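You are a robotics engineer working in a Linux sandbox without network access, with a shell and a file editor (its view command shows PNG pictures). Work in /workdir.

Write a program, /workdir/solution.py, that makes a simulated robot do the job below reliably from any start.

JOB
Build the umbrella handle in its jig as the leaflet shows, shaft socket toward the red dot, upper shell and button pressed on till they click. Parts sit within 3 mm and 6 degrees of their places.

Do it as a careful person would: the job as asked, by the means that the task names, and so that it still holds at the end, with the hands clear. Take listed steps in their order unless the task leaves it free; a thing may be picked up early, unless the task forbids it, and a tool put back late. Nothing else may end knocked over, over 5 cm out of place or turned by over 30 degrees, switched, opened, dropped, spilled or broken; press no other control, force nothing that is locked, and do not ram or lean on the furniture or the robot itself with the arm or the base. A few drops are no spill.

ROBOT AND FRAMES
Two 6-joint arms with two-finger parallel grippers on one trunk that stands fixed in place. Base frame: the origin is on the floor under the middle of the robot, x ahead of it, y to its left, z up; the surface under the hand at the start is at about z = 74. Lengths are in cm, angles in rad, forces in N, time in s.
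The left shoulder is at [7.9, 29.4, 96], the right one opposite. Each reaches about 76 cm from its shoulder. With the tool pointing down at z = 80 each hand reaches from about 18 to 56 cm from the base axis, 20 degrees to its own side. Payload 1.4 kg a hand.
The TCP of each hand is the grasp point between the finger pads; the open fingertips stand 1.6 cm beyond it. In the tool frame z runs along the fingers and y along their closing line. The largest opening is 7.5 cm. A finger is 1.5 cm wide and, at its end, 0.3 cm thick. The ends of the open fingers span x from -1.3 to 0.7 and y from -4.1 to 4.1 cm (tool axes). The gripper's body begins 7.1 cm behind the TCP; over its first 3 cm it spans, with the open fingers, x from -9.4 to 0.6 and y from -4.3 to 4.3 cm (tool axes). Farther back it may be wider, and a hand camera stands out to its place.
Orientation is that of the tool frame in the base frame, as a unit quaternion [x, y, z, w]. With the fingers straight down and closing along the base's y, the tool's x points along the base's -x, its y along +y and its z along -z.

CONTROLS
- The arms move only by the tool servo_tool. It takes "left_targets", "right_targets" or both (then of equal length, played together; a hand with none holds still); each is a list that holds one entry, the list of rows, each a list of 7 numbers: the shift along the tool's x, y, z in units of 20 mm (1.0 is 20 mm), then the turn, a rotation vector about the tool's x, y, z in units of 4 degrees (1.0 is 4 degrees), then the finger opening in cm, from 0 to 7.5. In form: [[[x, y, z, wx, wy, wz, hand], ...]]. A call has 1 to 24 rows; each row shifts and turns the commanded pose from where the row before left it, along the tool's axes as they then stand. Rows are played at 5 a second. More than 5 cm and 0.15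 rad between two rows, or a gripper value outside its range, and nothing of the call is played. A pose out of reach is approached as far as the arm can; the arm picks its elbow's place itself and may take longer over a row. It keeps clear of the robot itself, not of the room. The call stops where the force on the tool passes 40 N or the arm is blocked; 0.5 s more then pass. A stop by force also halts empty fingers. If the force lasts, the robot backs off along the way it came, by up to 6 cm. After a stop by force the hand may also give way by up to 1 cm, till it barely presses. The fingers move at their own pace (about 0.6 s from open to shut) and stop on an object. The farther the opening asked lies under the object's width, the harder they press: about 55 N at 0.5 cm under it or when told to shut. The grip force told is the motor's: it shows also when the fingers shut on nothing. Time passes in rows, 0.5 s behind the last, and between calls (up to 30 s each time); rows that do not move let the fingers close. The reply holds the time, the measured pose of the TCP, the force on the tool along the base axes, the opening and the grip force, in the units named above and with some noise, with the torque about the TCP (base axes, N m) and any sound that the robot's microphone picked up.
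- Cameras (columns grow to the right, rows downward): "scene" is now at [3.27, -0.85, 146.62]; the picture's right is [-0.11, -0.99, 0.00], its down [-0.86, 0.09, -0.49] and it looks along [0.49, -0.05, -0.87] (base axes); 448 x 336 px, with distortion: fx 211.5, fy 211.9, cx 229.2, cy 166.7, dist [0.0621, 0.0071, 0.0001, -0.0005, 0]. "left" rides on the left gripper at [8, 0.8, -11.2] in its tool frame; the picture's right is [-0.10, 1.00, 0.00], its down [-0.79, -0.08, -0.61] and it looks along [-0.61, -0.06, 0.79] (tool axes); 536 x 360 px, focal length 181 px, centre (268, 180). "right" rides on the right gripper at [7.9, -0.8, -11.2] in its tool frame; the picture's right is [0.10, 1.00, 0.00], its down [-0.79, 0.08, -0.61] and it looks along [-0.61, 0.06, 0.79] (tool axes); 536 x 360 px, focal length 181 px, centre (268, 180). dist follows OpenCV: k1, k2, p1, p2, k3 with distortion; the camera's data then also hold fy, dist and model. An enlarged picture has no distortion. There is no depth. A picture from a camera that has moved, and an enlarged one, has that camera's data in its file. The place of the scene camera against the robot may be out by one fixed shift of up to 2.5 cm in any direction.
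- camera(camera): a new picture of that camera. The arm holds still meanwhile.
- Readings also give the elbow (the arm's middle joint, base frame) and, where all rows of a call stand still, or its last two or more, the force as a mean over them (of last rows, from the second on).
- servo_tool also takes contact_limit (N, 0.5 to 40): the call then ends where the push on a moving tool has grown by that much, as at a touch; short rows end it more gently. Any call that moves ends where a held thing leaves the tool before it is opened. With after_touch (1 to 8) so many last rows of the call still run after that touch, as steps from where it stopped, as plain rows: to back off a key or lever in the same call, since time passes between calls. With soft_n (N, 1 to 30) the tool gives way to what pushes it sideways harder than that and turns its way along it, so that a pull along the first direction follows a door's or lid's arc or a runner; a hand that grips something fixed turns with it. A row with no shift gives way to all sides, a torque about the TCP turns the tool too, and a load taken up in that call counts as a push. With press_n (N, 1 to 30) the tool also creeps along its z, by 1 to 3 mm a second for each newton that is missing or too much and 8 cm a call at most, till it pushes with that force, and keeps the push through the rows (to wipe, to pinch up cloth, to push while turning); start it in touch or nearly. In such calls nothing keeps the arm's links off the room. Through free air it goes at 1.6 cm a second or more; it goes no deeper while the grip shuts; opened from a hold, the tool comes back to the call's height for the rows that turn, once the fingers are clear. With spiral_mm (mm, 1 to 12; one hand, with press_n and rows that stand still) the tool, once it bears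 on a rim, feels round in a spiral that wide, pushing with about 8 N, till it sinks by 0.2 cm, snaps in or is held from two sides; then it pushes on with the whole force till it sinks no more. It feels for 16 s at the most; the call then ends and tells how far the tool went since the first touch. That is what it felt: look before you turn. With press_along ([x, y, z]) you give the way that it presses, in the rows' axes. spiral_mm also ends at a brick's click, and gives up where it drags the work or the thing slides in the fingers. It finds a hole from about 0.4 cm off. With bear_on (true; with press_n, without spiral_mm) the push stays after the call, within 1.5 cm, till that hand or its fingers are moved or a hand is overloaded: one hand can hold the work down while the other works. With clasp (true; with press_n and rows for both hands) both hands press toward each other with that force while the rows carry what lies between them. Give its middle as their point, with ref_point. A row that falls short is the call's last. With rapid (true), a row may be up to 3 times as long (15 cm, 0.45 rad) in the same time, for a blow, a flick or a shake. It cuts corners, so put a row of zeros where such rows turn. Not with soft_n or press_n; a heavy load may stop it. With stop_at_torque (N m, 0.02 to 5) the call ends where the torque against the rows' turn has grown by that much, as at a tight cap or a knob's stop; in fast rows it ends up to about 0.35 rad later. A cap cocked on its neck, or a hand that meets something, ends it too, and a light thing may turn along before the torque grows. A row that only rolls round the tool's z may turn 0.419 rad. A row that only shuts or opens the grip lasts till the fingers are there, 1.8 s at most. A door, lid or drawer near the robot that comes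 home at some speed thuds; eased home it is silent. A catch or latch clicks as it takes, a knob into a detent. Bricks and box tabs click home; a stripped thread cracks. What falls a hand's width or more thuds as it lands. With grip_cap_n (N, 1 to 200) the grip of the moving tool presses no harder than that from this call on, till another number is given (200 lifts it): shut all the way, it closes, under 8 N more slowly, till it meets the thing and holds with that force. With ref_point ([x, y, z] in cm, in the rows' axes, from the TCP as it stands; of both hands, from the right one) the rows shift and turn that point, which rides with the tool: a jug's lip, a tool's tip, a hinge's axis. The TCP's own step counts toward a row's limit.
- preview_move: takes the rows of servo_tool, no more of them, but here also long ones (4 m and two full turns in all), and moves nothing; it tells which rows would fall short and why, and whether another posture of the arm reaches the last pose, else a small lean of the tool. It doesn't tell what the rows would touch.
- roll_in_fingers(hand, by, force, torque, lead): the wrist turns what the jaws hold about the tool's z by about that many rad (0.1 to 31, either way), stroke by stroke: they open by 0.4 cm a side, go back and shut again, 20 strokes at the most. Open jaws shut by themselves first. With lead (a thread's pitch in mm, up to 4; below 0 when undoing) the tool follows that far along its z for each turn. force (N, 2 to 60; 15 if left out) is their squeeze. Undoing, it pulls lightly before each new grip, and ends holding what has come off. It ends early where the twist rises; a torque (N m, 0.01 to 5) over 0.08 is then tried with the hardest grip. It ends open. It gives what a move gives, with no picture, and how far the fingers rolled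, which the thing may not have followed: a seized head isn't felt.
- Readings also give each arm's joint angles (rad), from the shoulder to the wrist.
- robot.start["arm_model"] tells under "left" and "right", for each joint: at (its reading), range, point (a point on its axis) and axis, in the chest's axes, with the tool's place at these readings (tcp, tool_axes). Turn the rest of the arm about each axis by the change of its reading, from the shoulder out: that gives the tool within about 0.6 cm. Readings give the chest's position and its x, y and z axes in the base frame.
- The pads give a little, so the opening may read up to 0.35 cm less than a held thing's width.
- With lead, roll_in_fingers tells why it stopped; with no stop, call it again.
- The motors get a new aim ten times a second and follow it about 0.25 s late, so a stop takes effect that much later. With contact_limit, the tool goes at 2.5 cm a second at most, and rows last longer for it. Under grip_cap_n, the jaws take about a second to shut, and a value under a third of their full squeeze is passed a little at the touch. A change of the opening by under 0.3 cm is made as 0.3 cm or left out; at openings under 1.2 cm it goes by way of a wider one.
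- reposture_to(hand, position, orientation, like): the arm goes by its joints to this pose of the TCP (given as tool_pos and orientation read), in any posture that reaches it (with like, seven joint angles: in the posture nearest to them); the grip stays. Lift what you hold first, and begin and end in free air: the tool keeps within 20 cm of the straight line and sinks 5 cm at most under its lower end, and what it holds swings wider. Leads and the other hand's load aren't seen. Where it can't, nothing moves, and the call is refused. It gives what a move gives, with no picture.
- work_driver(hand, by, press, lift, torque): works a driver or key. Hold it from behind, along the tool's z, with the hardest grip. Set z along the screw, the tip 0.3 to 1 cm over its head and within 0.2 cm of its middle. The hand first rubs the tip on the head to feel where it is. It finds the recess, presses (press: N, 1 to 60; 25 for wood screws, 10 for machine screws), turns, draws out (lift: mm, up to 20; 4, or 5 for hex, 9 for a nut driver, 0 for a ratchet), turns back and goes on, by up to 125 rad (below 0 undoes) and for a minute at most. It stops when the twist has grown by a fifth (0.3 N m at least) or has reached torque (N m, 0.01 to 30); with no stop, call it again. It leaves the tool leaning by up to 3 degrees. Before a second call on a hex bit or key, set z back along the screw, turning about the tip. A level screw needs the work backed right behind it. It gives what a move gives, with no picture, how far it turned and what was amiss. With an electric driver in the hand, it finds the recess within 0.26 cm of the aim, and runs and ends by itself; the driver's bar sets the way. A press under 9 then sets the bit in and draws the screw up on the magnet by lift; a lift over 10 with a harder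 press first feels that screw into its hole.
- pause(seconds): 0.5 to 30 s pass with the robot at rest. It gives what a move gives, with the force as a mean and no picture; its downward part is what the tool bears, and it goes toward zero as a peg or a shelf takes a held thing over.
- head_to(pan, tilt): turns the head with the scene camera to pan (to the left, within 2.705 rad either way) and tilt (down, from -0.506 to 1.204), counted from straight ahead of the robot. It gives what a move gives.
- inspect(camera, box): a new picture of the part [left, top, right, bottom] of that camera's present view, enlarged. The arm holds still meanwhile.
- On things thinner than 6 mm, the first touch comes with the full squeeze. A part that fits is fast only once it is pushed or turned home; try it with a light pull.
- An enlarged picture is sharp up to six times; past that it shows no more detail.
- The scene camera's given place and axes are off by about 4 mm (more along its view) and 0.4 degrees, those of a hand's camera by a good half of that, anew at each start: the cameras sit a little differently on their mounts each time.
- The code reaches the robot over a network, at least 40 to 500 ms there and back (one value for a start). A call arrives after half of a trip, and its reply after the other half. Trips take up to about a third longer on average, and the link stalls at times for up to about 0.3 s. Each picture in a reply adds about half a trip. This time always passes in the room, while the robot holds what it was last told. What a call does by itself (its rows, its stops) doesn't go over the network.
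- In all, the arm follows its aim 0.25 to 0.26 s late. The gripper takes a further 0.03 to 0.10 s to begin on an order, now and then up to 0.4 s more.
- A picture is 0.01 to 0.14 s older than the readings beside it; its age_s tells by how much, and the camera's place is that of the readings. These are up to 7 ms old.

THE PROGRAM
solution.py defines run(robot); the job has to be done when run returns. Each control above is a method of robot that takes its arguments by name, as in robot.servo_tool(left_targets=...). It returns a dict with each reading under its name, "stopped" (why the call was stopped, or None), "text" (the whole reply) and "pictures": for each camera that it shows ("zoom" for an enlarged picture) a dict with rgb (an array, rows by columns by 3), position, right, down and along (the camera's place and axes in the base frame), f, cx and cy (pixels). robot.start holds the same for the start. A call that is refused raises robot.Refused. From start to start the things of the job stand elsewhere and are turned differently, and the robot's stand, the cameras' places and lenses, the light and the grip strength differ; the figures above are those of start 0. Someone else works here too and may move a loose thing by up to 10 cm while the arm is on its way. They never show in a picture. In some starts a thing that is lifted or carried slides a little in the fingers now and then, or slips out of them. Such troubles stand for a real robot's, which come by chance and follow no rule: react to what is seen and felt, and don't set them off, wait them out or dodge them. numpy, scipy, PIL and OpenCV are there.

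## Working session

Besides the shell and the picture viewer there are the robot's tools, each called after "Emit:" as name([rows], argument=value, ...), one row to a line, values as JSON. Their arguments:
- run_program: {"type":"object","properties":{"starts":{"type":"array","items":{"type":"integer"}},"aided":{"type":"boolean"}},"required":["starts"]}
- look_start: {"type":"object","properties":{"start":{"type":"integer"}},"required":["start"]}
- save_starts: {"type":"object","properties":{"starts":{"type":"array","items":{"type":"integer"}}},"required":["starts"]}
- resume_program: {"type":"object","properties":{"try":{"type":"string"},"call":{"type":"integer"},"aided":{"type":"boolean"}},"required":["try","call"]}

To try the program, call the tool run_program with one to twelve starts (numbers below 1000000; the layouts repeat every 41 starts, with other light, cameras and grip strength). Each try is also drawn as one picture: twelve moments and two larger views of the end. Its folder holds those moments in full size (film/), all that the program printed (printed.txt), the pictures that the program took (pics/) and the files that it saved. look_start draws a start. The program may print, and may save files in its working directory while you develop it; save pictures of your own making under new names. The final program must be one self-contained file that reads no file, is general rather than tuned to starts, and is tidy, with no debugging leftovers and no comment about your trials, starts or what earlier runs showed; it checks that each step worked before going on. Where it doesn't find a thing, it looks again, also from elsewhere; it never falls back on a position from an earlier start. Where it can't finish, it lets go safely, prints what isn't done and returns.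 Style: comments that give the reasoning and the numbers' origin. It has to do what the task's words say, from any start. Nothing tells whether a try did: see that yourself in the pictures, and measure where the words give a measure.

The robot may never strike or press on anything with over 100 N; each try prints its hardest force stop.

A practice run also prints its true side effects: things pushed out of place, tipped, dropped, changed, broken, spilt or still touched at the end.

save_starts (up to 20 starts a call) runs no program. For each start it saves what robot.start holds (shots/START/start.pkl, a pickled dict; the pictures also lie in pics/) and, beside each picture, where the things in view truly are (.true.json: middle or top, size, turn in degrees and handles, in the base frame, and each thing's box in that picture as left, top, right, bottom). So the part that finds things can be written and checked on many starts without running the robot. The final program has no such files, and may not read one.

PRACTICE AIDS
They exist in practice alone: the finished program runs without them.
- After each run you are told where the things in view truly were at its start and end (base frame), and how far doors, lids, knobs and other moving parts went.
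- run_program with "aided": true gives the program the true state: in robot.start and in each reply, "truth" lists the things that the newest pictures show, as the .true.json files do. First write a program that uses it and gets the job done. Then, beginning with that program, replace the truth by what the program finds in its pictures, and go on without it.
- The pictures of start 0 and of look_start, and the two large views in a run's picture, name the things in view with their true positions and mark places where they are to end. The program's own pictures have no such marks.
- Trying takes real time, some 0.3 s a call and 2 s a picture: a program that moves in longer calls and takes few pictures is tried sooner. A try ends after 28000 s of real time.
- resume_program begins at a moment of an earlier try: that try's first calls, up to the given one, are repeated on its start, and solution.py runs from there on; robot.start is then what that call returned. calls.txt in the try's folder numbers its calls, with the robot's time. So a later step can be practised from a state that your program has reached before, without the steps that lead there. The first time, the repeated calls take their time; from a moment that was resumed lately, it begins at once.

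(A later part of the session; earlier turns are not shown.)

```bash
cd /workdir; ls; ls src dev runs; cat src/10_geometry.py; cat src/20_shapes.py
```

```text
dev
mont.py
pics
runs
shots
solution.py
src
start0
tmp
dev:
base0.py
explore.py
jig.pkl
lib.py
lower.pkl
m1.py
m2.py
m3.py
m4.py
m5.py
m6.py
m7.py
obs.pkl
shapes_dev.py
util.py

runs:
003_start0
004_start0
005_start0
006_start0
006_start41
007_start0
007_start19

src:
10_geometry.py
20_shapes.py
# ----------------------------------------------------------------------------
# Poses (4 x 4 matrices; cm and rad)
# ----------------------------------------------------------------------------

def unit(v):
    return v / np.maximum(np.linalg.norm(v, axis=-1, keepdims=True), 1e-12)


def skew(v):
    return np.array([[0, -v[2], v[1]], [v[2], 0, -v[0]], [-v[1], v[0], 0.0]])


def rot(vector):
    return cv2.Rodrigues(np.asarray(vector, float))[0]


def rot_vector(matrix):
    return Rotation.from_matrix(matrix).as_rotvec()


def pose(matrix=None, place=(0, 0, 0)):
    out = np.eye(4)
    out[:3, 3] = place
    if matrix is not None:
        out[:3, :3] = matrix
    return out


def shift(x=0.0, y=0.0, z=0.0):
    return pose(None, (x, y, z))


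def turn(x=0.0, y=0.0, z=0.0):
    return pose(rot((x, y, z)))


def inverse(t):
    return pose(t[:3, :3].T, -t[:3, :3].T @ t[:3, 3])


def apply(t, points):
    return np.asarray(points) @ t[:3, :3].T + t[:3, 3]


def nudge(six):
    """The small motion [shift, rotation vector] as a pose."""
    return pose(rot(six[3:]), six[:3])


def between(a, b):
    """The motion from pose a to pose b in a's axes: a @ nudge(result) == b."""
    d = inverse(a) @ b
    return np.r_[d[:3, 3], rot_vector(d[:3, :3])]


def adjoint(t):
    """Carries a small motion from the axes of t into those that t is given in."""
    r = t[:3, :3]
    return np.block([[r, skew(t[:3, 3]) @ r], [np.zeros((3, 3)), r]])


def yaw_of(t):
    return np.arctan2(t[1, 0] - t[0, 1], t[0, 0] + t[1, 1])


def tilt_of(t):
    return np.arccos(np.clip(t[2, 2], -1, 1))


# ----------------------------------------------------------------------------
# Shapes: unions of convex prisms, some with prisms cut out of them
# ----------------------------------------------------------------------------

class Prism:
    """A convex outline (anticlockwise) drawn out from z0 to z1 in its own frame.

    bevel is the radius of its edges: one for all, or (bottom, top, upright).
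    """

    def __init__(self, outline, z0, z1, frame=np.eye(4), bevel=0.0, cuts=()):
        outline = np.asarray(outline, float)
        self.bevel, self.cuts = np.broadcast_to(bevel, 3), cuts
        self.low, self.high = (apply(frame, np.c_[outline, np.full(len(outline), z)])
                               for z in (z0, z1))
        self.axis = frame[:3, 2]
        self.sides = np.cross(unit(np.roll(self.low, -1, 0) - self.low), self.axis)
        self.normals = np.vstack([self.sides, self.axis, -self.axis])
        self.offsets = np.sum(self.normals * np.vstack([self.low, self.high[0], self.low[0]]), 1)

    def depth(self, points):
        """Distance outside the nearest face; negative inside."""
        out = (points @ self.normals.T - self.offsets).max(1)
        for cut in self.cuts:
            out = np.maximum(out, -cut.depth(points))
        return out

    def span(self, origin, rays):
        """Where each line origin + t * ray enters and leaves the uncut prism."""
        rate = rays @ self.normals.T
        rate[np.abs(rate) < 1e-9] = 1e-9
        t = (self.offsets - self.normals @ origin) / rate
        return np.where(rate < 0, t, -np.inf).max(1), np.where(rate > 0, t, np.inf).min(1)

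    def first_hit(self, origin, rays):
        """The t at which each line first meets material, or infinity."""
        near, far = self.span(origin, rays)
        holes = [cut.span(origin, rays) for cut in self.cuts]
        for enter, leave in holes * len(holes):
            near = np.where((enter <= near + 1e-6) & (leave > near), leave, near)
        return np.where((near < far - 1e-5) & (far > 0), near, np.inf)

    def edge_rows(self, spacing):
        """Points along all edges, as rows [point, tangent, normal 1, normal 2, bevel]."""
        rows = []
        ring = np.roll(self.low, -1, 0) - self.low
        ends = np.r_[0, np.cumsum(np.linalg.norm(ring, axis=1))]
        count = int(np.ceil(ends[-1] / spacing))
        for along in (np.arange(count) + 0.5) * ends[-1] / count:
            i = np.searchsorted(ends, along) - 1
            for rim, cap, bevel in zip((self.low, self.high), (-self.axis, self.axis), self.bevel):
                point = rim[i] + unit(ring[i]) * (along - ends[i])
                rows.append(np.r_[point, unit(ring[i]), self.sides[i], cap, bevel])
        count = int(np.ceil(np.linalg.norm(self.high[0] - self.low[0]) / spacing))
        for i, (low, high) in enumerate(zip(self.low, self.high)):
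            for part in (np.arange(count) + 0.5) / count:
                rows.append(np.r_[low + part * (high - low), self.axis,
                                  self.sides[i - 1], self.sides[i], self.bevel[2]])
        return rows


def rectangle(x0, x1, y0, y1):
    return [(x0, y0), (x1, y0), (x1, y1), (x0, y1)]


def circle(x, y, radius, corners=32, start=0.0):
    angles = start + np.arange(corners) * 2 * np.pi / corners
    return np.c_[x + radius * np.cos(angles), y + radius * np.sin(angles)]


def rounded(half_x, half_y, radius):
    arcs = []
    for quarter, (sx, sy) in enumerate(((1, 1), (-1, 1), (-1, -1), (1, -1))):
        angles = (quarter + np.linspace(0, 1, 7)) * np.pi / 2
        arcs.append(np.c_[sx * (half_x - radius) + radius * np.cos(angles),
                          sy * (half_y - radius) + radius * np.sin(angles)])
    return np.vstack(arcs)


def box(x0, x1, y0, y1, z0, z1, **more):
    return Prism(rectangle(*sorted((x0, x1)), *sorted((y0, y1))), z0, z1, **more)


class Shape:
    """A rigid body: tells which of its edges a camera sees and what it hides."""

    def __init__(self, prisms, spacing):
        self.prisms = prisms
        self.corners = np.vstack([np.vstack([p.low, p.high]) for p in prisms])
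        self.low, self.high = self.corners.min(0), self.corners.max(0)
        rows = np.array([row for p in prisms for q in (p, *p.cuts) for row in q.edge_rows(spacing)])
        point, tangent, one, two = (rows[:, i:i + 3] for i in (0, 3, 6, 9))
        # Faces that meet at under 25 degrees are facets of one round surface.
        smooth = np.sum(one * two, 1) > 0.9
        # Of the four quarters round a true edge, one or three hold material;
        # edges that are buried or cut away fail this test.
        into_two, into_one = unit(np.cross(tangent, one)), unit(np.cross(tangent, two))
        into_two *= np.sign(np.sum(into_two * two, 1))[:, None]
        into_one *= np.sign(np.sum(into_one * one, 1))[:, None]
        signs = np.array([(-1, -1), (-1, 1), (1, -1), (1, 1)])
        full = np.array([self.depth(point + 0.01 * (a * into_one + b * into_two)) < 0
                         for a, b in signs]).T
        convex, concave = full.sum(1) == 1, full.sum(1) == 3
        outward = np.where(convex[:, None], -signs[full.argmax(1)], signs[full.argmin(1)])
        on_skin = (self.depth(point - 0.01 * one) < 0) & (self.depth(point + 0.01 * one) > 0)
        outward[smooth] = 1
        keep = np.where(smooth, on_skin, convex | concave)
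        self.point, self.tangent = point[keep], tangent[keep]
        self.one, self.two = (one * outward[:, :1])[keep], (two * outward[:, 1:])[keep]
        self.smooth, self.concave = smooth[keep], (concave & ~smooth)[keep]
        self.bevel = np.where(convex & ~smooth, rows[:, 12], 0)[keep]

    def depth(self, points):
        return np.min([p.depth(points) for p in self.prisms], 0)

    def first_hit(self, origin, rays):
        return np.min([p.first_hit(origin, rays) for p in self.prisms], 0)

    def edges_from(self, eye):
        """The edge points seen from eye, their tangents, outward normals and kind."""
        sight = unit(eye - self.point)
        facing_one, facing_two = np.sum(self.one * sight, 1), np.sum(self.two * sight, 1)
        contour = ((facing_one > 0) != (facing_two > 0)) & ~self.concave
        crease = (np.minimum(facing_one, facing_two) > 0.15) & ~self.smooth
        take = contour | crease
        sight, contour, tangent = sight[take], contour[take], self.tangent[take]
        one, two, corner = self.one[take], self.two[take], self.point[take]
        middle = unit(one + two)
        across = unit(np.cross(tangent, sight))
        across *= np.where(np.sum(across * middle, 1) < 0, -1, 1)[:, None]
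        # A rounded edge shows where its little cylinder turns away from the eye.
        axis = -(one + two) / (1 + np.sum(one * two, 1))[:, None]
        point = corner + self.bevel[take, None] * (axis + np.where(contour[:, None], across, middle))
        probe = corner + 0.02 * np.where(contour[:, None], across, middle)
        hit = self.first_hit(eye, probe - eye)
        seen = hit > 0.995
        kind = np.where(contour, np.where(np.isinf(hit), OUTLINE, STEP), CREASE)
        return point[seen], tangent[seen], across[seen], kind[seen]


# An outline has the background behind it, a step more of the same body.
OUTLINE, STEP, CREASE = range(3)
```

```bash
cd /workdir; cat dev/base0.py; cat dev/explore.py; cat dev/lib.py; cat dev/shapes_dev.py; cat dev/util.py
```

```text
import numpy as np, pickle, os, time
from scipy.spatial.transform import Rotation as Rot
np.set_printoptions(precision=3, suppress=True, linewidth=200)
def rotv(v): return Rot.from_rotvec(v).as_matrix()
def logr(R): return Rot.from_matrix(R).as_rotvec()
def pose(R=None,p=(0,0,0)):
    T=np.eye(4); T[:3,3]=p
    if R is not None: T[:3,:3]=R
    return T
def inv(T): return pose(T[:3,:3].T,-T[:3,:3].T@T[:3,3])
def Rz(a): return rotv([0,0,a])
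DOWN=np.diag([-1.,1,-1])
J=[0,1,3,4,5,6]
class Kin:
    def __init__(s,m,chest=(0,0,96.)):
        s.at=np.array(m['at'])[J]; s.rng=np.array(m['range'])[J]
        s.pt=np.array(m['point'])[J]+chest; a=np.array(m['axis'])[J]; s.ax=a/np.linalg.norm(a,axis=1)[:,None]
        U,_,V=np.linalg.svd(np.array(m['tool_axes']).T); s.T0=pose(U@V,np.array(m['tcp'])+chest)
    def fk(s,q,full=False):
        T=np.eye(4); P=[];A=[]
        for i in range(6):
            P.append(T[:3,:3]@s.pt[i]+T[:3,3]); A.append(T[:3,:3]@s.ax[i])
            R=rotv(s.ax[i]*(q[i]-s.at[i])); T=T@pose(R,s.pt[i]-R@s.pt[i])
        T=T@s.T0
        return (T,np.array(P),np.array(A)) if full else T
    def jac(s,q):
        T,P,A=s.fk(q,True); return T,np.vstack([np.cross(A,T[:3,3]-P).T,A.T])
    def ik(s,G,q):
        q=np.array(q,float); W=np.array([1,1,1,20,20,20.])
        for _ in range(60):
            T,Jm=s.jac(q); e=np.r_[G[:3,3]-T[:3,3],logr(G[:3,:3]@T[:3,:3].T)]*W
            if np.linalg.norm(e)<1e-3: return q
            Jw=Jm*W[:,None]; d=np.linalg.solve(Jw.T@Jw+0.05*np.eye(6),Jw.T@e)
            q=np.clip(q+d*min(1,0.4/np.abs(d).max()),s.rng[:,0],s.rng[:,1])
        return None
def read(r,h): return pose(Rot.from_quat(r[h+'_orientation']).as_matrix(),r[h+'_tool_pos'])
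def joints(r,h): return np.array(r[h+'_joint angles'])[J]
def rows_to(A,B,gap,step=2.5,turn=0.1):
    d=B[:3,3]-A[:3,3]; w=logr(A[:3,:3].T@B[:3,:3])
    n=max(1,int(np.ceil(max(np.linalg.norm(d)/step,np.linalg.norm(w)/turn))))
    out=[]
    for i in range(n):
        R=A[:3,:3]@rotv(w*i/n)
        out.append([*map(float,R.T@d/n/2),*map(float,np.degrees(w)/n/4),gap])
    return out
class Ex:
    def __init__(s,robot):
        s.robot=robot; s.r=robot.start; s.K={h:Kin(robot.start['arm_model'][h]) for h in ('left','right')}
        s.C={h:read(s.r,h) for h in s.K}; s.gap={h:7.5 for h in s.K}; s.log=[]; s.truth={}; s.upd(s.r)
        s.cam={}
        for h in s.K:
            p=robot.start['pictures'][h]; s.cam[h]=inv(read(s.r,h))@campose(p)
    def upd(s,r):
        for t in r.get('truth',[]): s.truth[t['name']]=t
    def go(s,h,G,gap=None,step=3.5,turn=0.12,**k):
        if gap is not None: s.gap[h]=gap
        rows=rows_to(s.C[h],G,s.gap[h],step,turn)
        for i in range(0,len(rows),24):
            s.r=s.robot.servo_tool(**{h+'_targets':[rows[i:i+24]]},**k); s.upd(s.r)
            if s.r['stopped']: print('STOP',s.r['stopped'])
        s.C[h]=G.copy()
    def ok(s,h,G):
        q=s.K[h].ik(G,joints(s.r,h))
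        return q is not None and q[2]>0.35
    def zoom(s,cam,P,size,tag,T=None):
        if cam=='scene':
            p=s.robot.start['pictures']['scene']; Tc=campose(p); f,cx,cy=p['f'],p['cx'],p['cy']; asp=0.75
        else:
            Tc=read(s.r,cam)@s.cam[cam]; f,cx,cy=180.8,268,180; asp=360/536
        x=inv(Tc)@np.r_[P,1]; u,v=cx+f*x[0]/x[2],cy+f*x[1]/x[2]
        W,H=(448,336) if cam=='scene' else (536,360)
        w=min(W,size); hh=w*asp; l=np.clip(u-w/2,0,W-w); t=np.clip(v-hh/2,0,H-hh)
        r=s.robot.inspect(camera=cam,box=[int(l),int(t),int(l+w),int(t+hh)]); s.upd(r)
        s.log.append(dict(tag=tag,cam=cam,pic=r['pictures']['zoom'],r={k:v for k,v in s.r.items() if k not in('pictures','text')},truth=dict(s.truth)))
    def full(s,cam,tag):
        r=s.robot.camera(camera=cam); s.upd(r)
        s.log.append(dict(tag=tag,cam=cam,pic=r['pictures'][cam],r={k:v for k,v in s.r.items() if k not in('pictures','text')},truth=dict(s.truth)))
    def save(s):
        pickle.dump(dict(log=s.log,start={k:v for k,v in s.robot.start.items()}),open('log.pkl','wb'))
def campose(p):
    U,_,V=np.linalg.svd(np.c_[p['right'],p['down'],p['along']]); return pose(U@V,p['position'])
BASE={'left':np.array([6,30.]),'right':np.array([6,-30.])}
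import sys, glob, pickle, json, os
import numpy as np, cv2
from scipy.spatial.transform import Rotation
np.set_printoptions(precision=3, suppress=True, linewidth=200)
sys.path.insert(0,'/workdir'); from mont import mont
for f in ['10_geometry','20_shapes']: exec(open(f'/workdir/src/{f}.py').read())
def campose(p):
    U,_,V=np.linalg.svd(np.c_[p['right'],p['down'],p['along']]); return pose(U@V,p['position'])
def proj(p,X): return np.c_[p['f']*X[:,0]/X[:,2]+p['cx']-0.5,p['f']*X[:,1]/X[:,2]+p['cy']-0.5]
def rectify(p,T,z,xr,yr,s):
    X,Y=np.meshgrid(np.arange(xr[0],xr[1],1/s),np.arange(yr[1],yr[0],-1/s))
    uv=proj(p,apply(T,np.c_[X.ravel(),Y.ravel(),np.full(X.size,z)])).reshape(*X.shape,2).astype(np.float32)
    return cv2.remap(np.ascontiguousarray(p['rgb'][:,:,::-1]),uv[...,0],uv[...,1],cv2.INTER_CUBIC)
def grid(im,xr,yr,s,step=1.0,col=(0,255,255)):
    o=im.copy()
    for x in np.arange(np.ceil(xr[0]),xr[1],step):
        u=int(round((x-xr[0])*s)); cv2.line(o,(u,0),(u,im.shape[0]),col,1); cv2.putText(im,f'{x:g}',(u+2,12),0,0.4,col,1)
    for y in np.arange(np.ceil(yr[0]),yr[1],step):
        v=int(round((yr[1]-y)*s)); cv2.line(o,(0,v),(im.shape[1],v),col,1); cv2.putText(im,f'{y:g}',(2,v-2),0,0.4,col,1)
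    return cv2.addWeighted(im,0.8,o,0.2,0)
def edges(shape,T):
    eye=inverse(T)[:3,3]; P,Tn,A,K=shape.edges_from(eye); return P,Tn,A,K
def draw(p,shape,T,im=None,sc=1):
    if im is None: im=cv2.resize(np.ascontiguousarray(p['rgb'][:,:,::-1]),None,fx=sc,fy=sc,interpolation=cv2.INTER_CUBIC)
    P,_,_,K=edges(shape,T); uv=(proj(p,apply(T,P))+0.5)*sc-0.5
    for (u,v),k in zip(uv,K): cv2.circle(im,(int(round(u)),int(round(v))),0 if sc<2 else 1,[(0,255,0),(0,255,255),(255,0,255)][k],-1)
    return im
def measure(p,shape,T,R,kinds=(0,1,2),minstr=2.0):
    if '_f' not in p: p['_f']=cv2.GaussianBlur(np.sqrt(p['rgb'].astype(np.float32)/255)*255,(0,0),0.7)
    P,Tn,A,K=edges(shape,T); m=np.isin(K,kinds); P,Tn,A,K=P[m],Tn[m],A[m],K[m]
    X=apply(T,P); uv=proj(p,X); t=unit(proj(p,apply(T,P+0.01*Tn))-uv); n=np.c_[t[:,1],-t[:,0]]
    n*=np.sign(np.sum(n*(proj(p,apply(T,P+0.01*A))-uv),1))[:,None]
    H,W=p['rgb'].shape[:2]; m=(uv[:,0]>3)&(uv[:,0]<W-4)&(uv[:,1]>3)&(uv[:,1]<H-4)
    P,uv,t,n,K,X=P[m],uv[m],t[m],n[m],K[m],X[m]
    s=np.arange(-R-2,R+2.01,0.5); prof=0
    for a in (-1.5,0,1.5):
        g=(uv[:,None]+s[None,:,None]*n[:,None]+a*t[:,None]).astype(np.float32)
        prof=prof+cv2.remap(p['_f'],g[...,0],g[...,1],cv2.INTER_LINEAR,borderMode=cv2.BORDER_REPLICATE)/3
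    D=(prof[:,3:]-prof[:,:-3])/1.5; s=(s[3:]+s[:-3])/2
    lum=D.mean(2); ch=np.linalg.norm(D-lum[...,None],axis=2); S=np.sqrt(lum**2+(2*ch)**2)
    pk=(S[:,1:-1]>=S[:,:-2])&(S[:,1:-1]>S[:,2:])
    sc=np.where(pk,S[:,1:-1],0)*np.exp(-0.5*(s[1:-1]/(0.8*R))**2); j=sc.argmax(1)+1; i=np.arange(len(j))
    a,b,c=S[i,j-1],S[i,j],S[i,j+1]; off=s[j]+0.25*(a-c)/np.minimum(a-2*b+c,-1e-6)
    ok=(sc.max(1)>minstr)
    return dict(P=P[ok],uv=(uv+off[:,None]*n)[ok],n=n[ok],K=K[ok],off=off[ok],S=b[ok],tot=len(ok))
def jac(p,T,P,n):
    X=apply(T,P); g=np.c_[n*p['f']/X[:,2:],-np.sum(n*X[:,:2],1)*p['f']/X[:,2]**2]@T[:3,:3]
    return np.c_[g,np.cross(P,g)]
def fit(p,shape,T,Rs=(20,12,8,5,3,2,2),prior=np.array([2,2,2,.1,.1,.3]),inner=3):
    T0=T.copy()
    for R in Rs:
        m=measure(p,shape,T,R,(0,) if R>inner else (0,1,2))
        for it in range(5):
            r=np.sum((m['uv']-proj(p,apply(T,m['P'])))*m['n'],1); Jm=jac(p,T,m['P'],m['n'])
            c=max(0.7,R*0.6*0.7**it); w=np.where(m['K']==2,0.3,1)/(1+(r/c)**2)**2/c**2*np.minimum(1,m['S']/6)/5
            H=Jm.T@(Jm*w[:,None])+np.diag(1/prior**2); T=T@nudge(np.linalg.solve(H,Jm.T@(w*r)+between(T,T0)/prior**2))
    return T,(np.mean(np.abs(r)<1)*len(r)/m['tot'],np.median(np.abs(r)))
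def coarse(p,shape,T,R=90):
    f=cv2.GaussianBlur(np.sqrt(p['rgb'].astype(np.float32)/255)*255,(0,0),2)
    gx,gy=cv2.Sobel(f,-1,1,0)/8,cv2.Sobel(f,-1,0,1)/8
    P,Tn,A,K=edges(shape,T); m=K==0; P,Tn=P[m],Tn[m]
    uv=proj(p,apply(T,P)); t=unit(proj(p,apply(T,P+0.01*Tn))-uv); b=(np.round(np.arctan2(t[:,0],-t[:,1])/np.pi*8).astype(int))%8
    maps=[np.pad(cv2.GaussianBlur(np.tanh(np.linalg.norm(gx*np.cos(k*np.pi/8)+gy*np.sin(k*np.pi/8),axis=2)/4)**2-0.5*np.tanh(np.linalg.norm(-gx*np.sin(k*np.pi/8)+gy*np.cos(k*np.pi/8),axis=2)/4)**2,(0,0),2),R+300) for k in range(8)]
    S=0
    for (u,v),k in zip(np.round(uv).astype(int)+300,b):
        if 0<=u<536+600 and 0<=v<360+600: S=S+maps[k][v:v+2*R+1,u:u+2*R+1]
    j,i=np.unravel_index(S.argmax(),S.shape); c=T[:3,3]; d=c+np.array([i-R,j-R,0])*c[2]/p['f']
    return pose(rot(np.cross(unit(c),unit(d))))@T
from scipy.spatial import cKDTree
def tpose(t): return shift(*t['centre'][:2],t['foot_top_z'][0])@turn(z=np.radians(t['yaw']))
def fit_dims(make,par,free,pics,Ts,Rs=(5,4,3,2,2),sig=0.1,T0s=None,verbose=True,tprior=np.array([2,2,2,.1,.1,.3])):
    par=dict(par); p0=dict(par); Ts=[T.copy() for T in Ts]; T0s=T0s or [T.copy() for T in Ts]
    for R in Rs:
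        sh=make(par); alt=[make({**par,k:par[k]+0.004}) for k in free]; nk=len(free); N=nk+6*len(pics); rows=[]
        for i,(p,T) in enumerate(zip(pics,Ts)):
            m=measure(p,sh,T,R,minstr=1.2); Jm=np.zeros((len(m['P']),N)); Jm[:,nk+6*i:nk+6*i+6]=jac(p,T,m['P'],m['n'])
            P0,Tn0,A0,_=edges(sh,T); i0=cKDTree(P0).query(m['P'])[1]
            for k,a in enumerate(alt):
                P,Tn,A,_=edges(a,T); d,j=cKDTree(np.c_[P,A*0.3,np.abs(Tn)*.3]).query(np.c_[m['P'],A0[i0]*0.3,np.abs(Tn0[i0])*.3])
                dp=P[j]-m['P']; Jm[:,k]=np.where(d<0.02,np.sum(Jm[:,nk+6*i:nk+6*i+3]*dp,1)/0.004,0)
            rows.append((Jm,m['off'],np.where(m['K']==2,0.3,1)*np.minimum(1,m['S']/5)))
        Jm,r,w0=[np.concatenate(x) for x in zip(*rows)]; x=np.zeros(N)
        pw=np.r_[np.full(nk,1/sig**2),np.tile(1/tprior**2,len(pics))]; pm=np.r_[[p0[k]-par[k] for k in free],np.concatenate([between(T,T0) for T,T0 in zip(Ts,T0s)])]
        for it in range(8):
            c=max(0.6,R*0.7*0.75**it); e=r-Jm@x; w=w0/(1+(e/c)**2)**2/c**2/5
            H=Jm.T@(Jm*w[:,None])+np.diag(pw); x=np.linalg.solve(H,Jm.T@(w*r)+pw*pm)
        for k,v in zip(free,x): par[k]+=v
        Ts=[T@nudge(x[nk+6*i:nk+6*i+6]) for i,T in enumerate(Ts)]
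    sd=np.sqrt(np.diag(np.linalg.inv(H)))
    if verbose: print('inl',np.mean(np.abs(e)<1).round(2),'med',np.median(np.abs(e)).round(2),' '.join(f'{k}={par[k]:.3f}({s:.3f})' for k,s in zip(free,sd)))
    return par,Ts
ALONG_X=np.array([[0,0,1,0],[1,0,0,0],[0,1,0,0],[0,0,0,1.]])
from lib import *
def O(d): return type('o',(),d)
def jig(d):
    g=O(d); P=[box(-g.hx,g.hx2,-g.hy,g.hy,-0.03,0),box(g.e0,g.e1,-g.ey,g.ey,-.02,g.ez,bevel=g.b2),box(g.p0,g.p1,-g.py,g.py,-.02,g.pz,bevel=g.b2),
      Prism(circle(g.dx,g.dy,g.dr),-.02,0.025),Prism(circle(-g.bx,g.by,g.br,6,np.pi/6),-.02,g.bz),Prism(circle(g.bx2,-g.by,g.br,6,np.pi/6),-.02,g.bz)]
    P+=[box(a*g.l0,a*g.l1,s*g.ly0,s*g.ly1,-.02,g.lz,bevel=g.b2) for a in(1,-1) for s in(1,-1)]
    return Shape(P,0.15)
jpar=dict(hx=8.5,hx2=8.5,hy=3.5,b2=0.06,e0=4.68,e1=5.35,ey=1.2,ez=0.6,p0=-6.85,p1=-4.68,py=1.2,pz=0.2,dx=7.0,dy=1.2,dr=0.5,bx=7.4,bx2=7.4,by=2.4,br=0.55,bz=0.25,l0=2.45,l1=3.65,ly0=1.97,ly1=2.57,lz=0.6)
def lower_shell():
    cuts=[Prism(rounded(4.38,1.68,.55),.2,1.2),box(-4.6,-4.38,-.46,.46,.2,1.2),box(4.38,4.6,-.76,.76,.56,1.2)]
    P=[Prism(rounded(4.6,1.9,.7),0,1.2,cuts=cuts,bevel=(.2,0,0)),Prism(circle(-.3,0,.3,24),0.1,2.33)]
    b=.04; P+=[box(-3.35,-3.11,-1.7,1.7,0.1,.97,bevel=b),box(-1.81,-1.57,-1.7,1.7,0.1,.97,bevel=b)]
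    for s in (1,-1):
        P+=[box(-3.11,-1.81,s*.96,s*1.16,0.1,.97,bevel=b),box(-.88,.28,s*.76,s*.96,0.1,1.58,bevel=b),box(1.67,1.92,s*.8,s*1.7,0.1,.97,bevel=b),box(1.92,4.2,s*1.06,s*1.26,0.1,.97,bevel=b)]
    return Shape(P,0.12)
def acquire(p,sh,T0,R=100,prior=np.array([2,2,2,.03,.03,.1])):
    best=None
    for k in (0.94,1,1.06):
        T=T0.copy(); T[:3,3]*=k
        try: T,q=fit(p,sh,coarse(p,sh,T,R),Rs=(12,8,5,3,2,2),prior=prior)
        except Exception as e: continue
        if best is None or q[0]>best[1][0]: best=T,q
    return best
import json,pickle,cv2,numpy as np
KEYS={'lower':'lower shell','upper':'upper shell','socket':'socket','spring':'spring','catch':'catch','block':'lock block','eye':'strap eye','button':'button'}
def truth(s):
    T={}
    for c in ['scene','left','right']:
        for t in json.load(open(f'/workdir/shots/{s}/pics/000_{c}.true.json'))['things']: T[t['name']]=t
    return T
def start(s): return pickle.load(open(f'/workdir/shots/{s}/start.pkl','rb'))
```

```bash
cd /workdir; cat solution.py; cat dev/m3.py; cat dev/m7.py; ls runs/007_start0; ls start0/pics
```

```text
import numpy as np, pickle, os, time
from scipy.spatial.transform import Rotation as Rot
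np.set_printoptions(precision=3, suppress=True, linewidth=200)
def rotv(v): return Rot.from_rotvec(v).as_matrix()
def logr(R): return Rot.from_matrix(R).as_rotvec()
def pose(R=None,p=(0,0,0)):
    T=np.eye(4); T[:3,3]=p
    if R is not None: T[:3,:3]=R
    return T
def inv(T): return pose(T[:3,:3].T,-T[:3,:3].T@T[:3,3])
def Rz(a): return rotv([0,0,a])
DOWN=np.diag([-1.,1,-1])
J=[0,1,3,4,5,6]
class Kin:
    def __init__(s,m,chest=(0,0,96.)):
        s.at=np.array(m['at'])[J]; s.rng=np.array(m['range'])[J]
        s.pt=np.array(m['point'])[J]+chest; a=np.array(m['axis'])[J]; s.ax=a/np.linalg.norm(a,axis=1)[:,None]
        U,_,V=np.linalg.svd(np.array(m['tool_axes']).T); s.T0=pose(U@V,np.array(m['tcp'])+chest)
    def fk(s,q,full=False):
        T=np.eye(4); P=[];A=[]
        for i in range(6):
            P.append(T[:3,:3]@s.pt[i]+T[:3,3]); A.append(T[:3,:3]@s.ax[i])
            R=rotv(s.ax[i]*(q[i]-s.at[i])); T=T@pose(R,s.pt[i]-R@s.pt[i])
        T=T@s.T0
        return (T,np.array(P),np.array(A)) if full else T
    def jac(s,q):
        T,P,A=s.fk(q,True); return T,np.vstack([np.cross(A,T[:3,3]-P).T,A.T])
    def ik(s,G,q):
        q=np.array(q,float); W=np.array([1,1,1,20,20,20.])
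        for _ in range(60):
            T,Jm=s.jac(q); e=np.r_[G[:3,3]-T[:3,3],logr(G[:3,:3]@T[:3,:3].T)]*W
            if np.linalg.norm(e)<1e-3: return q
            Jw=Jm*W[:,None]; d=np.linalg.solve(Jw.T@Jw+0.05*np.eye(6),Jw.T@e)
            q=np.clip(q+d*min(1,0.4/np.abs(d).max()),s.rng[:,0],s.rng[:,1])
        return None
def read(r,h): return pose(Rot.from_quat(r[h+'_orientation']).as_matrix(),r[h+'_tool_pos'])
def joints(r,h): return np.array(r[h+'_joint angles'])[J]
def rows_to(A,B,gap,step=2.5,turn=0.1):
    d=B[:3,3]-A[:3,3]; w=logr(A[:3,:3].T@B[:3,:3])
    n=max(1,int(np.ceil(max(np.linalg.norm(d)/step,np.linalg.norm(w)/turn))))
    out=[]
    for i in range(n):
        R=A[:3,:3]@rotv(w*i/n)
        out.append([*map(float,R.T@d/n/2),*map(float,np.degrees(w)/n/4),gap])
    return out
class Ex:
    def __init__(s,robot):
        s.robot=robot; s.r=robot.start; s.K={h:Kin(robot.start['arm_model'][h]) for h in ('left','right')}
        s.C={h:read(s.r,h) for h in s.K}; s.gap={h:7.5 for h in s.K}; s.log=[]; s.truth={}; s.upd(s.r)
        s.cam={}
        for h in s.K:
            p=robot.start['pictures'][h]; s.cam[h]=inv(read(s.r,h))@campose(p)
    def upd(s,r):
        for t in r.get('truth',[]): s.truth[t['name']]=t
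    def go(s,h,G,gap=None,step=3.5,turn=0.12,**k):
        if gap is not None: s.gap[h]=gap
        rows=rows_to(s.C[h],G,s.gap[h],step,turn)
        for i in range(0,len(rows),24):
            s.r=s.robot.servo_tool(**{h+'_targets':[rows[i:i+24]]},**k); s.upd(s.r)
            if s.r['stopped']: print('STOP',s.r['stopped'])
        s.C[h]=G.copy()
    def ok(s,h,G):
        q=s.K[h].ik(G,joints(s.r,h))
        return q is not None and q[2]>0.35
    def zoom(s,cam,P,size,tag,T=None):
        if cam=='scene':
            p=s.robot.start['pictures']['scene']; Tc=campose(p); f,cx,cy=p['f'],p['cx'],p['cy']; asp=0.75
        else:
            Tc=read(s.r,cam)@s.cam[cam]; f,cx,cy=180.8,268,180; asp=360/536
        x=inv(Tc)@np.r_[P,1]; u,v=cx+f*x[0]/x[2],cy+f*x[1]/x[2]
        W,H=(448,336) if cam=='scene' else (536,360)
        w=min(W,size); hh=w*asp; l=np.clip(u-w/2,0,W-w); t=np.clip(v-hh/2,0,H-hh)
        r=s.robot.inspect(camera=cam,box=[int(l),int(t),int(l+w),int(t+hh)]); s.upd(r)
        s.log.append(dict(tag=tag,cam=cam,pic=r['pictures']['zoom'],r={k:v for k,v in s.r.items() if k not in('pictures','text')},truth=dict(s.truth)))
    def full(s,cam,tag):
        r=s.robot.camera(camera=cam); s.upd(r)
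        s.log.append(dict(tag=tag,cam=cam,pic=r['pictures'][cam],r={k:v for k,v in s.r.items() if k not in('pictures','text')},truth=dict(s.truth)))
    def save(s):
        pickle.dump(dict(log=s.log,start={k:v for k,v in s.robot.start.items()}),open('log.pkl','wb'))
def campose(p):
    U,_,V=np.linalg.svd(np.c_[p['right'],p['down'],p['along']]); return pose(U@V,p['position'])
BASE={'left':np.array([6,30.]),'right':np.array([6,-30.])}
def run(robot):
    E=Ex(robot); rng=np.random.default_rng(1); h='left'; K=E.K[h]; rec=[]
    def note(tag,G=None): rec.append(dict(tag=tag,C=E.C[h].copy(),T=read(E.r,h),q=joints(E.r,h),F=E.r[h+'_ft_force'],t=E.r['clock'],G=G))
    def path(Ps):
        rows=[];A=E.C[h]
        for P in Ps: rows+=rows_to(A,P,E.gap[h]); A=P
        E.r=robot.servo_tool(left_targets=[rows]); E.C[h]=A.copy()
    G0=pose(Rz(-0.8)@rotv([0,-0.35,0])@DOWN,[50,8,82])
    E.go(h,G0); q0=K.ik(G0,joints(E.r,h)); print(q0)
    for j in range(6):
        q=q0.copy(); off=inv(K.fk(q0))@G0
        for sg in [1]*12+[-1]*16:
            q[j]+=0.0012*sg*(1.5 if j in(1,2) else 1); path([K.fk(q)@off]); note(f'j{j}')
        E.go(h,G0)
    for n in range(8):
        G=pose(None,rng.uniform(-1,1,3))@G0; E.go(h,G); note('A',G)
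        for k in range(6):
            path([pose(None,G[:3,3]-read(E.r,h)[:3,3])@E.C[h]]); note('A',G)
    for n in range(8):
        G=pose(None,rng.uniform(-1,1,3))@G0; q=K.ik(G,q0); off=inv(K.fk(q))@G
        amp=np.array([1,1.6,-2,1.6,1,1])*0.008
        Ps=[]
        for k in range(8): Ps+=[K.fk(q+amp*(-0.75)**k)@off]*2
        path(Ps+[G]); note('B',G)
    for n in range(5):
        G=pose(None,rng.uniform(-1,1,3))@G0; A=G.copy()
        for k in range(4):
            q=K.ik(A,q0); off=inv(K.fk(q))@A; qa=K.ik(pose(None,[0,0,0.8])@A,q); qa[[0,4,5]]+=0.012
            path([K.fk(qa)@off]*3+[K.fk((qa+q)/2)@off,K.fk((qa+3*q)/4)@off,A]); note('C',G)
            A=pose(None,G[:3,3]-read(E.r,h)[:3,3])@A
    pickle.dump((rec,robot.start['arm_model']),open('rec.pkl','wb'))
    if robot.start['left_tool_pos'][0]>33.5 and robot.start['left_tool_pos'][0]<33.7:
        E.go(h,pose(DOWN,[38,6,90]),gap=2.0)
        for yaw in (0,-1.57,0.8):
            E.go(h,pose(Rz(yaw)@DOWN,[38,6,90]))
            if yaw==0:
                R=Rz(1.3)@rotv([0,-0.85,0])@DOWN; G=pose(R,np.array([38,6,92])-R@np.array([-1,0,11])); print(E.ok('right',G),G[:3,3]); E.go('right',G)
            E.zoom('right',[38,6,91],90,'side'); E.zoom('right',[38,6,97],260,'side')
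        E.save()
from lib import *
L=pickle.load(open('/workdir/runs/005_start0/log.pkl','rb'))['log']
def O(d): return type('o',(),d)
def catch(d):
    g=O(d); return Shape([box(-1.3,g.x1,-.7,.7,0,1.0,bevel=g.b,cuts=[Prism(circle(g.hx,0,g.hr,24),0,1.0)]),Prism([(g.x1-0.1,-g.w0),(1.3,-g.w1),(1.3,g.w1),(g.x1-0.1,g.w0)],g.z0,g.z1,bevel=g.b)],0.06)
def socket(d):
    g=O(d); return Shape([box(-1.7,g.a1,-1,1,0,2,bevel=g.b),box(g.b0,g.b1,-1,1,0,2,bevel=g.b),Prism(circle(0,1,g.r),-1.6,1.7,ALONG_X,cuts=[Prism(circle(0,1,g.ri),0.7,1.7,ALONG_X)])],0.08)
def eye(d):
    g=O(d); return Shape([box(g.x0,1.6,-g.w,g.w,0,1.0,bevel=g.b),box(-0.2,g.x0+.1,-g.n,g.n,0,g.nz,bevel=g.b),Prism(circle(g.cx,0,g.r),0,g.rz,cuts=[Prism(circle(g.cx,0,g.ri),0,g.rz)])],0.08)
def block(d):
    g=O(d); return Shape([box(-.6,.6,-.9,.9,0,g.h,bevel=g.b)],0.06)
def button(d):
    g=O(d); return Shape([Prism(circle(0,0,0.9),0,g.h,bevel=(g.b0,g.b1,0))],0.06)
def upper(d):
    g=O(d); cuts=[Prism(rounded(4.38,1.68,.5),0,g.H-.2),box(-4.6,-4.38,-g.ne,g.ne,0,g.nez),box(4.38,4.6,-g.ns,g.ns,0,g.nsz)][::2]
    return Shape([Prism(rounded(4.6,1.9,g.R),0,g.H,cuts=cuts,bevel=(0,g.b,0)),Prism(circle(g.cx,0,g.r),g.H-.1,g.top,cuts=[Prism(circle(g.cx,0,g.ri),g.H-.1,g.top)])],0.12)
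def spring(d):
    g=O(d); return Shape([Prism(circle(0,0,g.r),0,g.h,bevel=0.04,cuts=[Prism(circle(0,0,g.ri),0,g.h)])],0.05)
jobs={'white catch':(catch,dict(x1=0.2,b=0.04,hx=-0.55,hr=0.36,w0=0.53,w1=0.2,z0=0.0,z1=0.95)),
'cream shaft socket':(socket,dict(a1=-1.35,b0=0.05,b1=0.4,b=0.04,r=0.7,ri=0.5)),
'black strap eye':(eye,dict(x0=0.8,w=0.9,b=0.04,n=0.4,nz=0.8,cx=-0.75,r=0.85,rz=0.8,ri=0.43)),
'yellow lock block':(block,dict(h=1.7,b=0.04)),'red button':(button,dict(h=1.2,b0=0.05,b1=0.1)),
'blue upper shell':(upper,dict(H=1.6,ne=.46,nez=.1,ns=.76,nsz=.8,R=.7,b=.15,cx=-.3,r=1.25,ri=.96,top=2.0)),
'steel spring':(spring,dict(r=.55,ri=.45,h=.9))}
if __name__=='__main__':
  ims=[]
  for name,(mk,par) in jobs.items():
    if sys.argv[1:] and not any(a in name for a in sys.argv[1:]): continue
    ids=[i for i,l in enumerate(L) if l['tag']==name]; pics=[L[i]['pic'] for i in ids]; Ts=[]; T0s=[]; sh=mk(par); print(name)
    for i in ids:
        p=L[i]['pic']; T0=inverse(campose(p))@tpose(L[i]['truth'][name]); T0s.append(T0)
        T,q=fit(p,sh,coarse(p,sh,T0,120),inner=0,prior=np.array([2,2,2,.02,.02,.3])); Ts.append(T); print('  ',i,np.round(q,2),between(T0,T))
    par,Ts=fit_dims(mk,par,list(par),pics,Ts,Rs=(8,6,4,3,2,2),T0s=T0s,sig=0.1,tprior=np.array([2,2,2,.03,.03,.3]))
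    sh=mk(par)
    for k in (1,2 if len(ids)>2 else 0):
        p=dict(pics[k]); im=draw(p,sh,Ts[k],sc=2); c=(proj(p,apply(Ts[k],[[0,0,.7]]))[0]*2).astype(int)
        im=np.pad(im,((220,220),(220,220),(0,0)))[c[1]:c[1]+440,c[0]:c[0]+440]
        if 'upper' in name: im=cv2.resize(draw(p,sh,Ts[k],sc=2)[:,176:896],(440,440),interpolation=cv2.INTER_AREA)
        ims.append(im)
  mont(ims,'/workdir/tmp/a.png',4)
from lib import *
from base0 import Kin,read,joints
from scipy.optimize import least_squares
out=pickle.load(open('obs.pkl','rb'))
def grav(K,q):
    T,P,A=K.fk(q,True); g=np.array([0,0,-9.81]); tau=np.zeros(6)
    pts=[((P[1]+P[2])/2,1.4,1),((P[2]+P[3])/2,1.0,2),(P[4],0.45,3),(P[5],0.4,4),(apply(T,[-4,0,-10]),0.6,5)]
    for x,m,j in pts:
        for i in range(j+1): tau[i]+=A[i]@np.cross(x-P[i],m*g)/100
    return tau
for run,(obs,am) in out.items():
  for h in ('left','right'):
    K=Kin(am[h]); ob=[o for o in obs if o['h']==h and o['q']>0.6]; keys=sorted({(o['tag'],*o['W'][:3,3].round(1)) for o in ob})
    for o in ob: o['qq']=joints(o['r'],h); o['tau']=grav(K,o['qq']); o['k']=keys.index((o['tag'],*o['W'][:3,3].round(1)))
    for flex in (1e-6,0.03):
        def res(x,raw=False):
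            R=[]
            for o in ob:
                dq=x[:6]+x[6:12]*o['tau']; E=K.fk(o['qq']+dq)@inverse(K.fk(o['qq']))
                w=x[18+4*o['k']:22+4*o['k']]; W=o['W']@shift(*w[:3])@turn(z=w[3])
                R.append(between(inverse(E@o['cam']@nudge(x[12:18]))@W,o['T']))
            R=np.array(R)
            if raw: return R
            pw=np.concatenate([[3,3,.3,.1] if k[0]=='jig' else [.03,.03,.02,.005] for k in keys])
            return np.r_[(R/[.05,.05,.05,.003,.003,.003]).ravel(),x[:6]/0.04,x[6:12]/flex,x[12:15]/.2,x[15:18]/.004,x[18:]/pw]
        s=least_squares(res,np.zeros(18+4*len(keys)),loss='soft_l1'); x=s.x; R=res(x,True)
        print(run,h,len(ob),'flex',flex,'rms',np.sqrt((R**2).mean(0))*[1,1,1,57,57,57]); print('   off',np.degrees(x[:6]),'flex',x[6:12]*57.3,'mount',x[12:18]*[1,1,1,57,57,57],'obj',x[18:].reshape(-1,4)[-1])
    if run=='006_start0' and h=='left':
        for o,r in zip(ob,R): print(o['tag'][:6],r*[1,1,1,57,57,57],o['tau'])
calls.txt
film
film.png
log.pkl
pics
printed.txt
rec.pkl
solution.py
000_left.json
000_left.png
000_right.json
000_right.png
000_scene.json
000_scene.png
```

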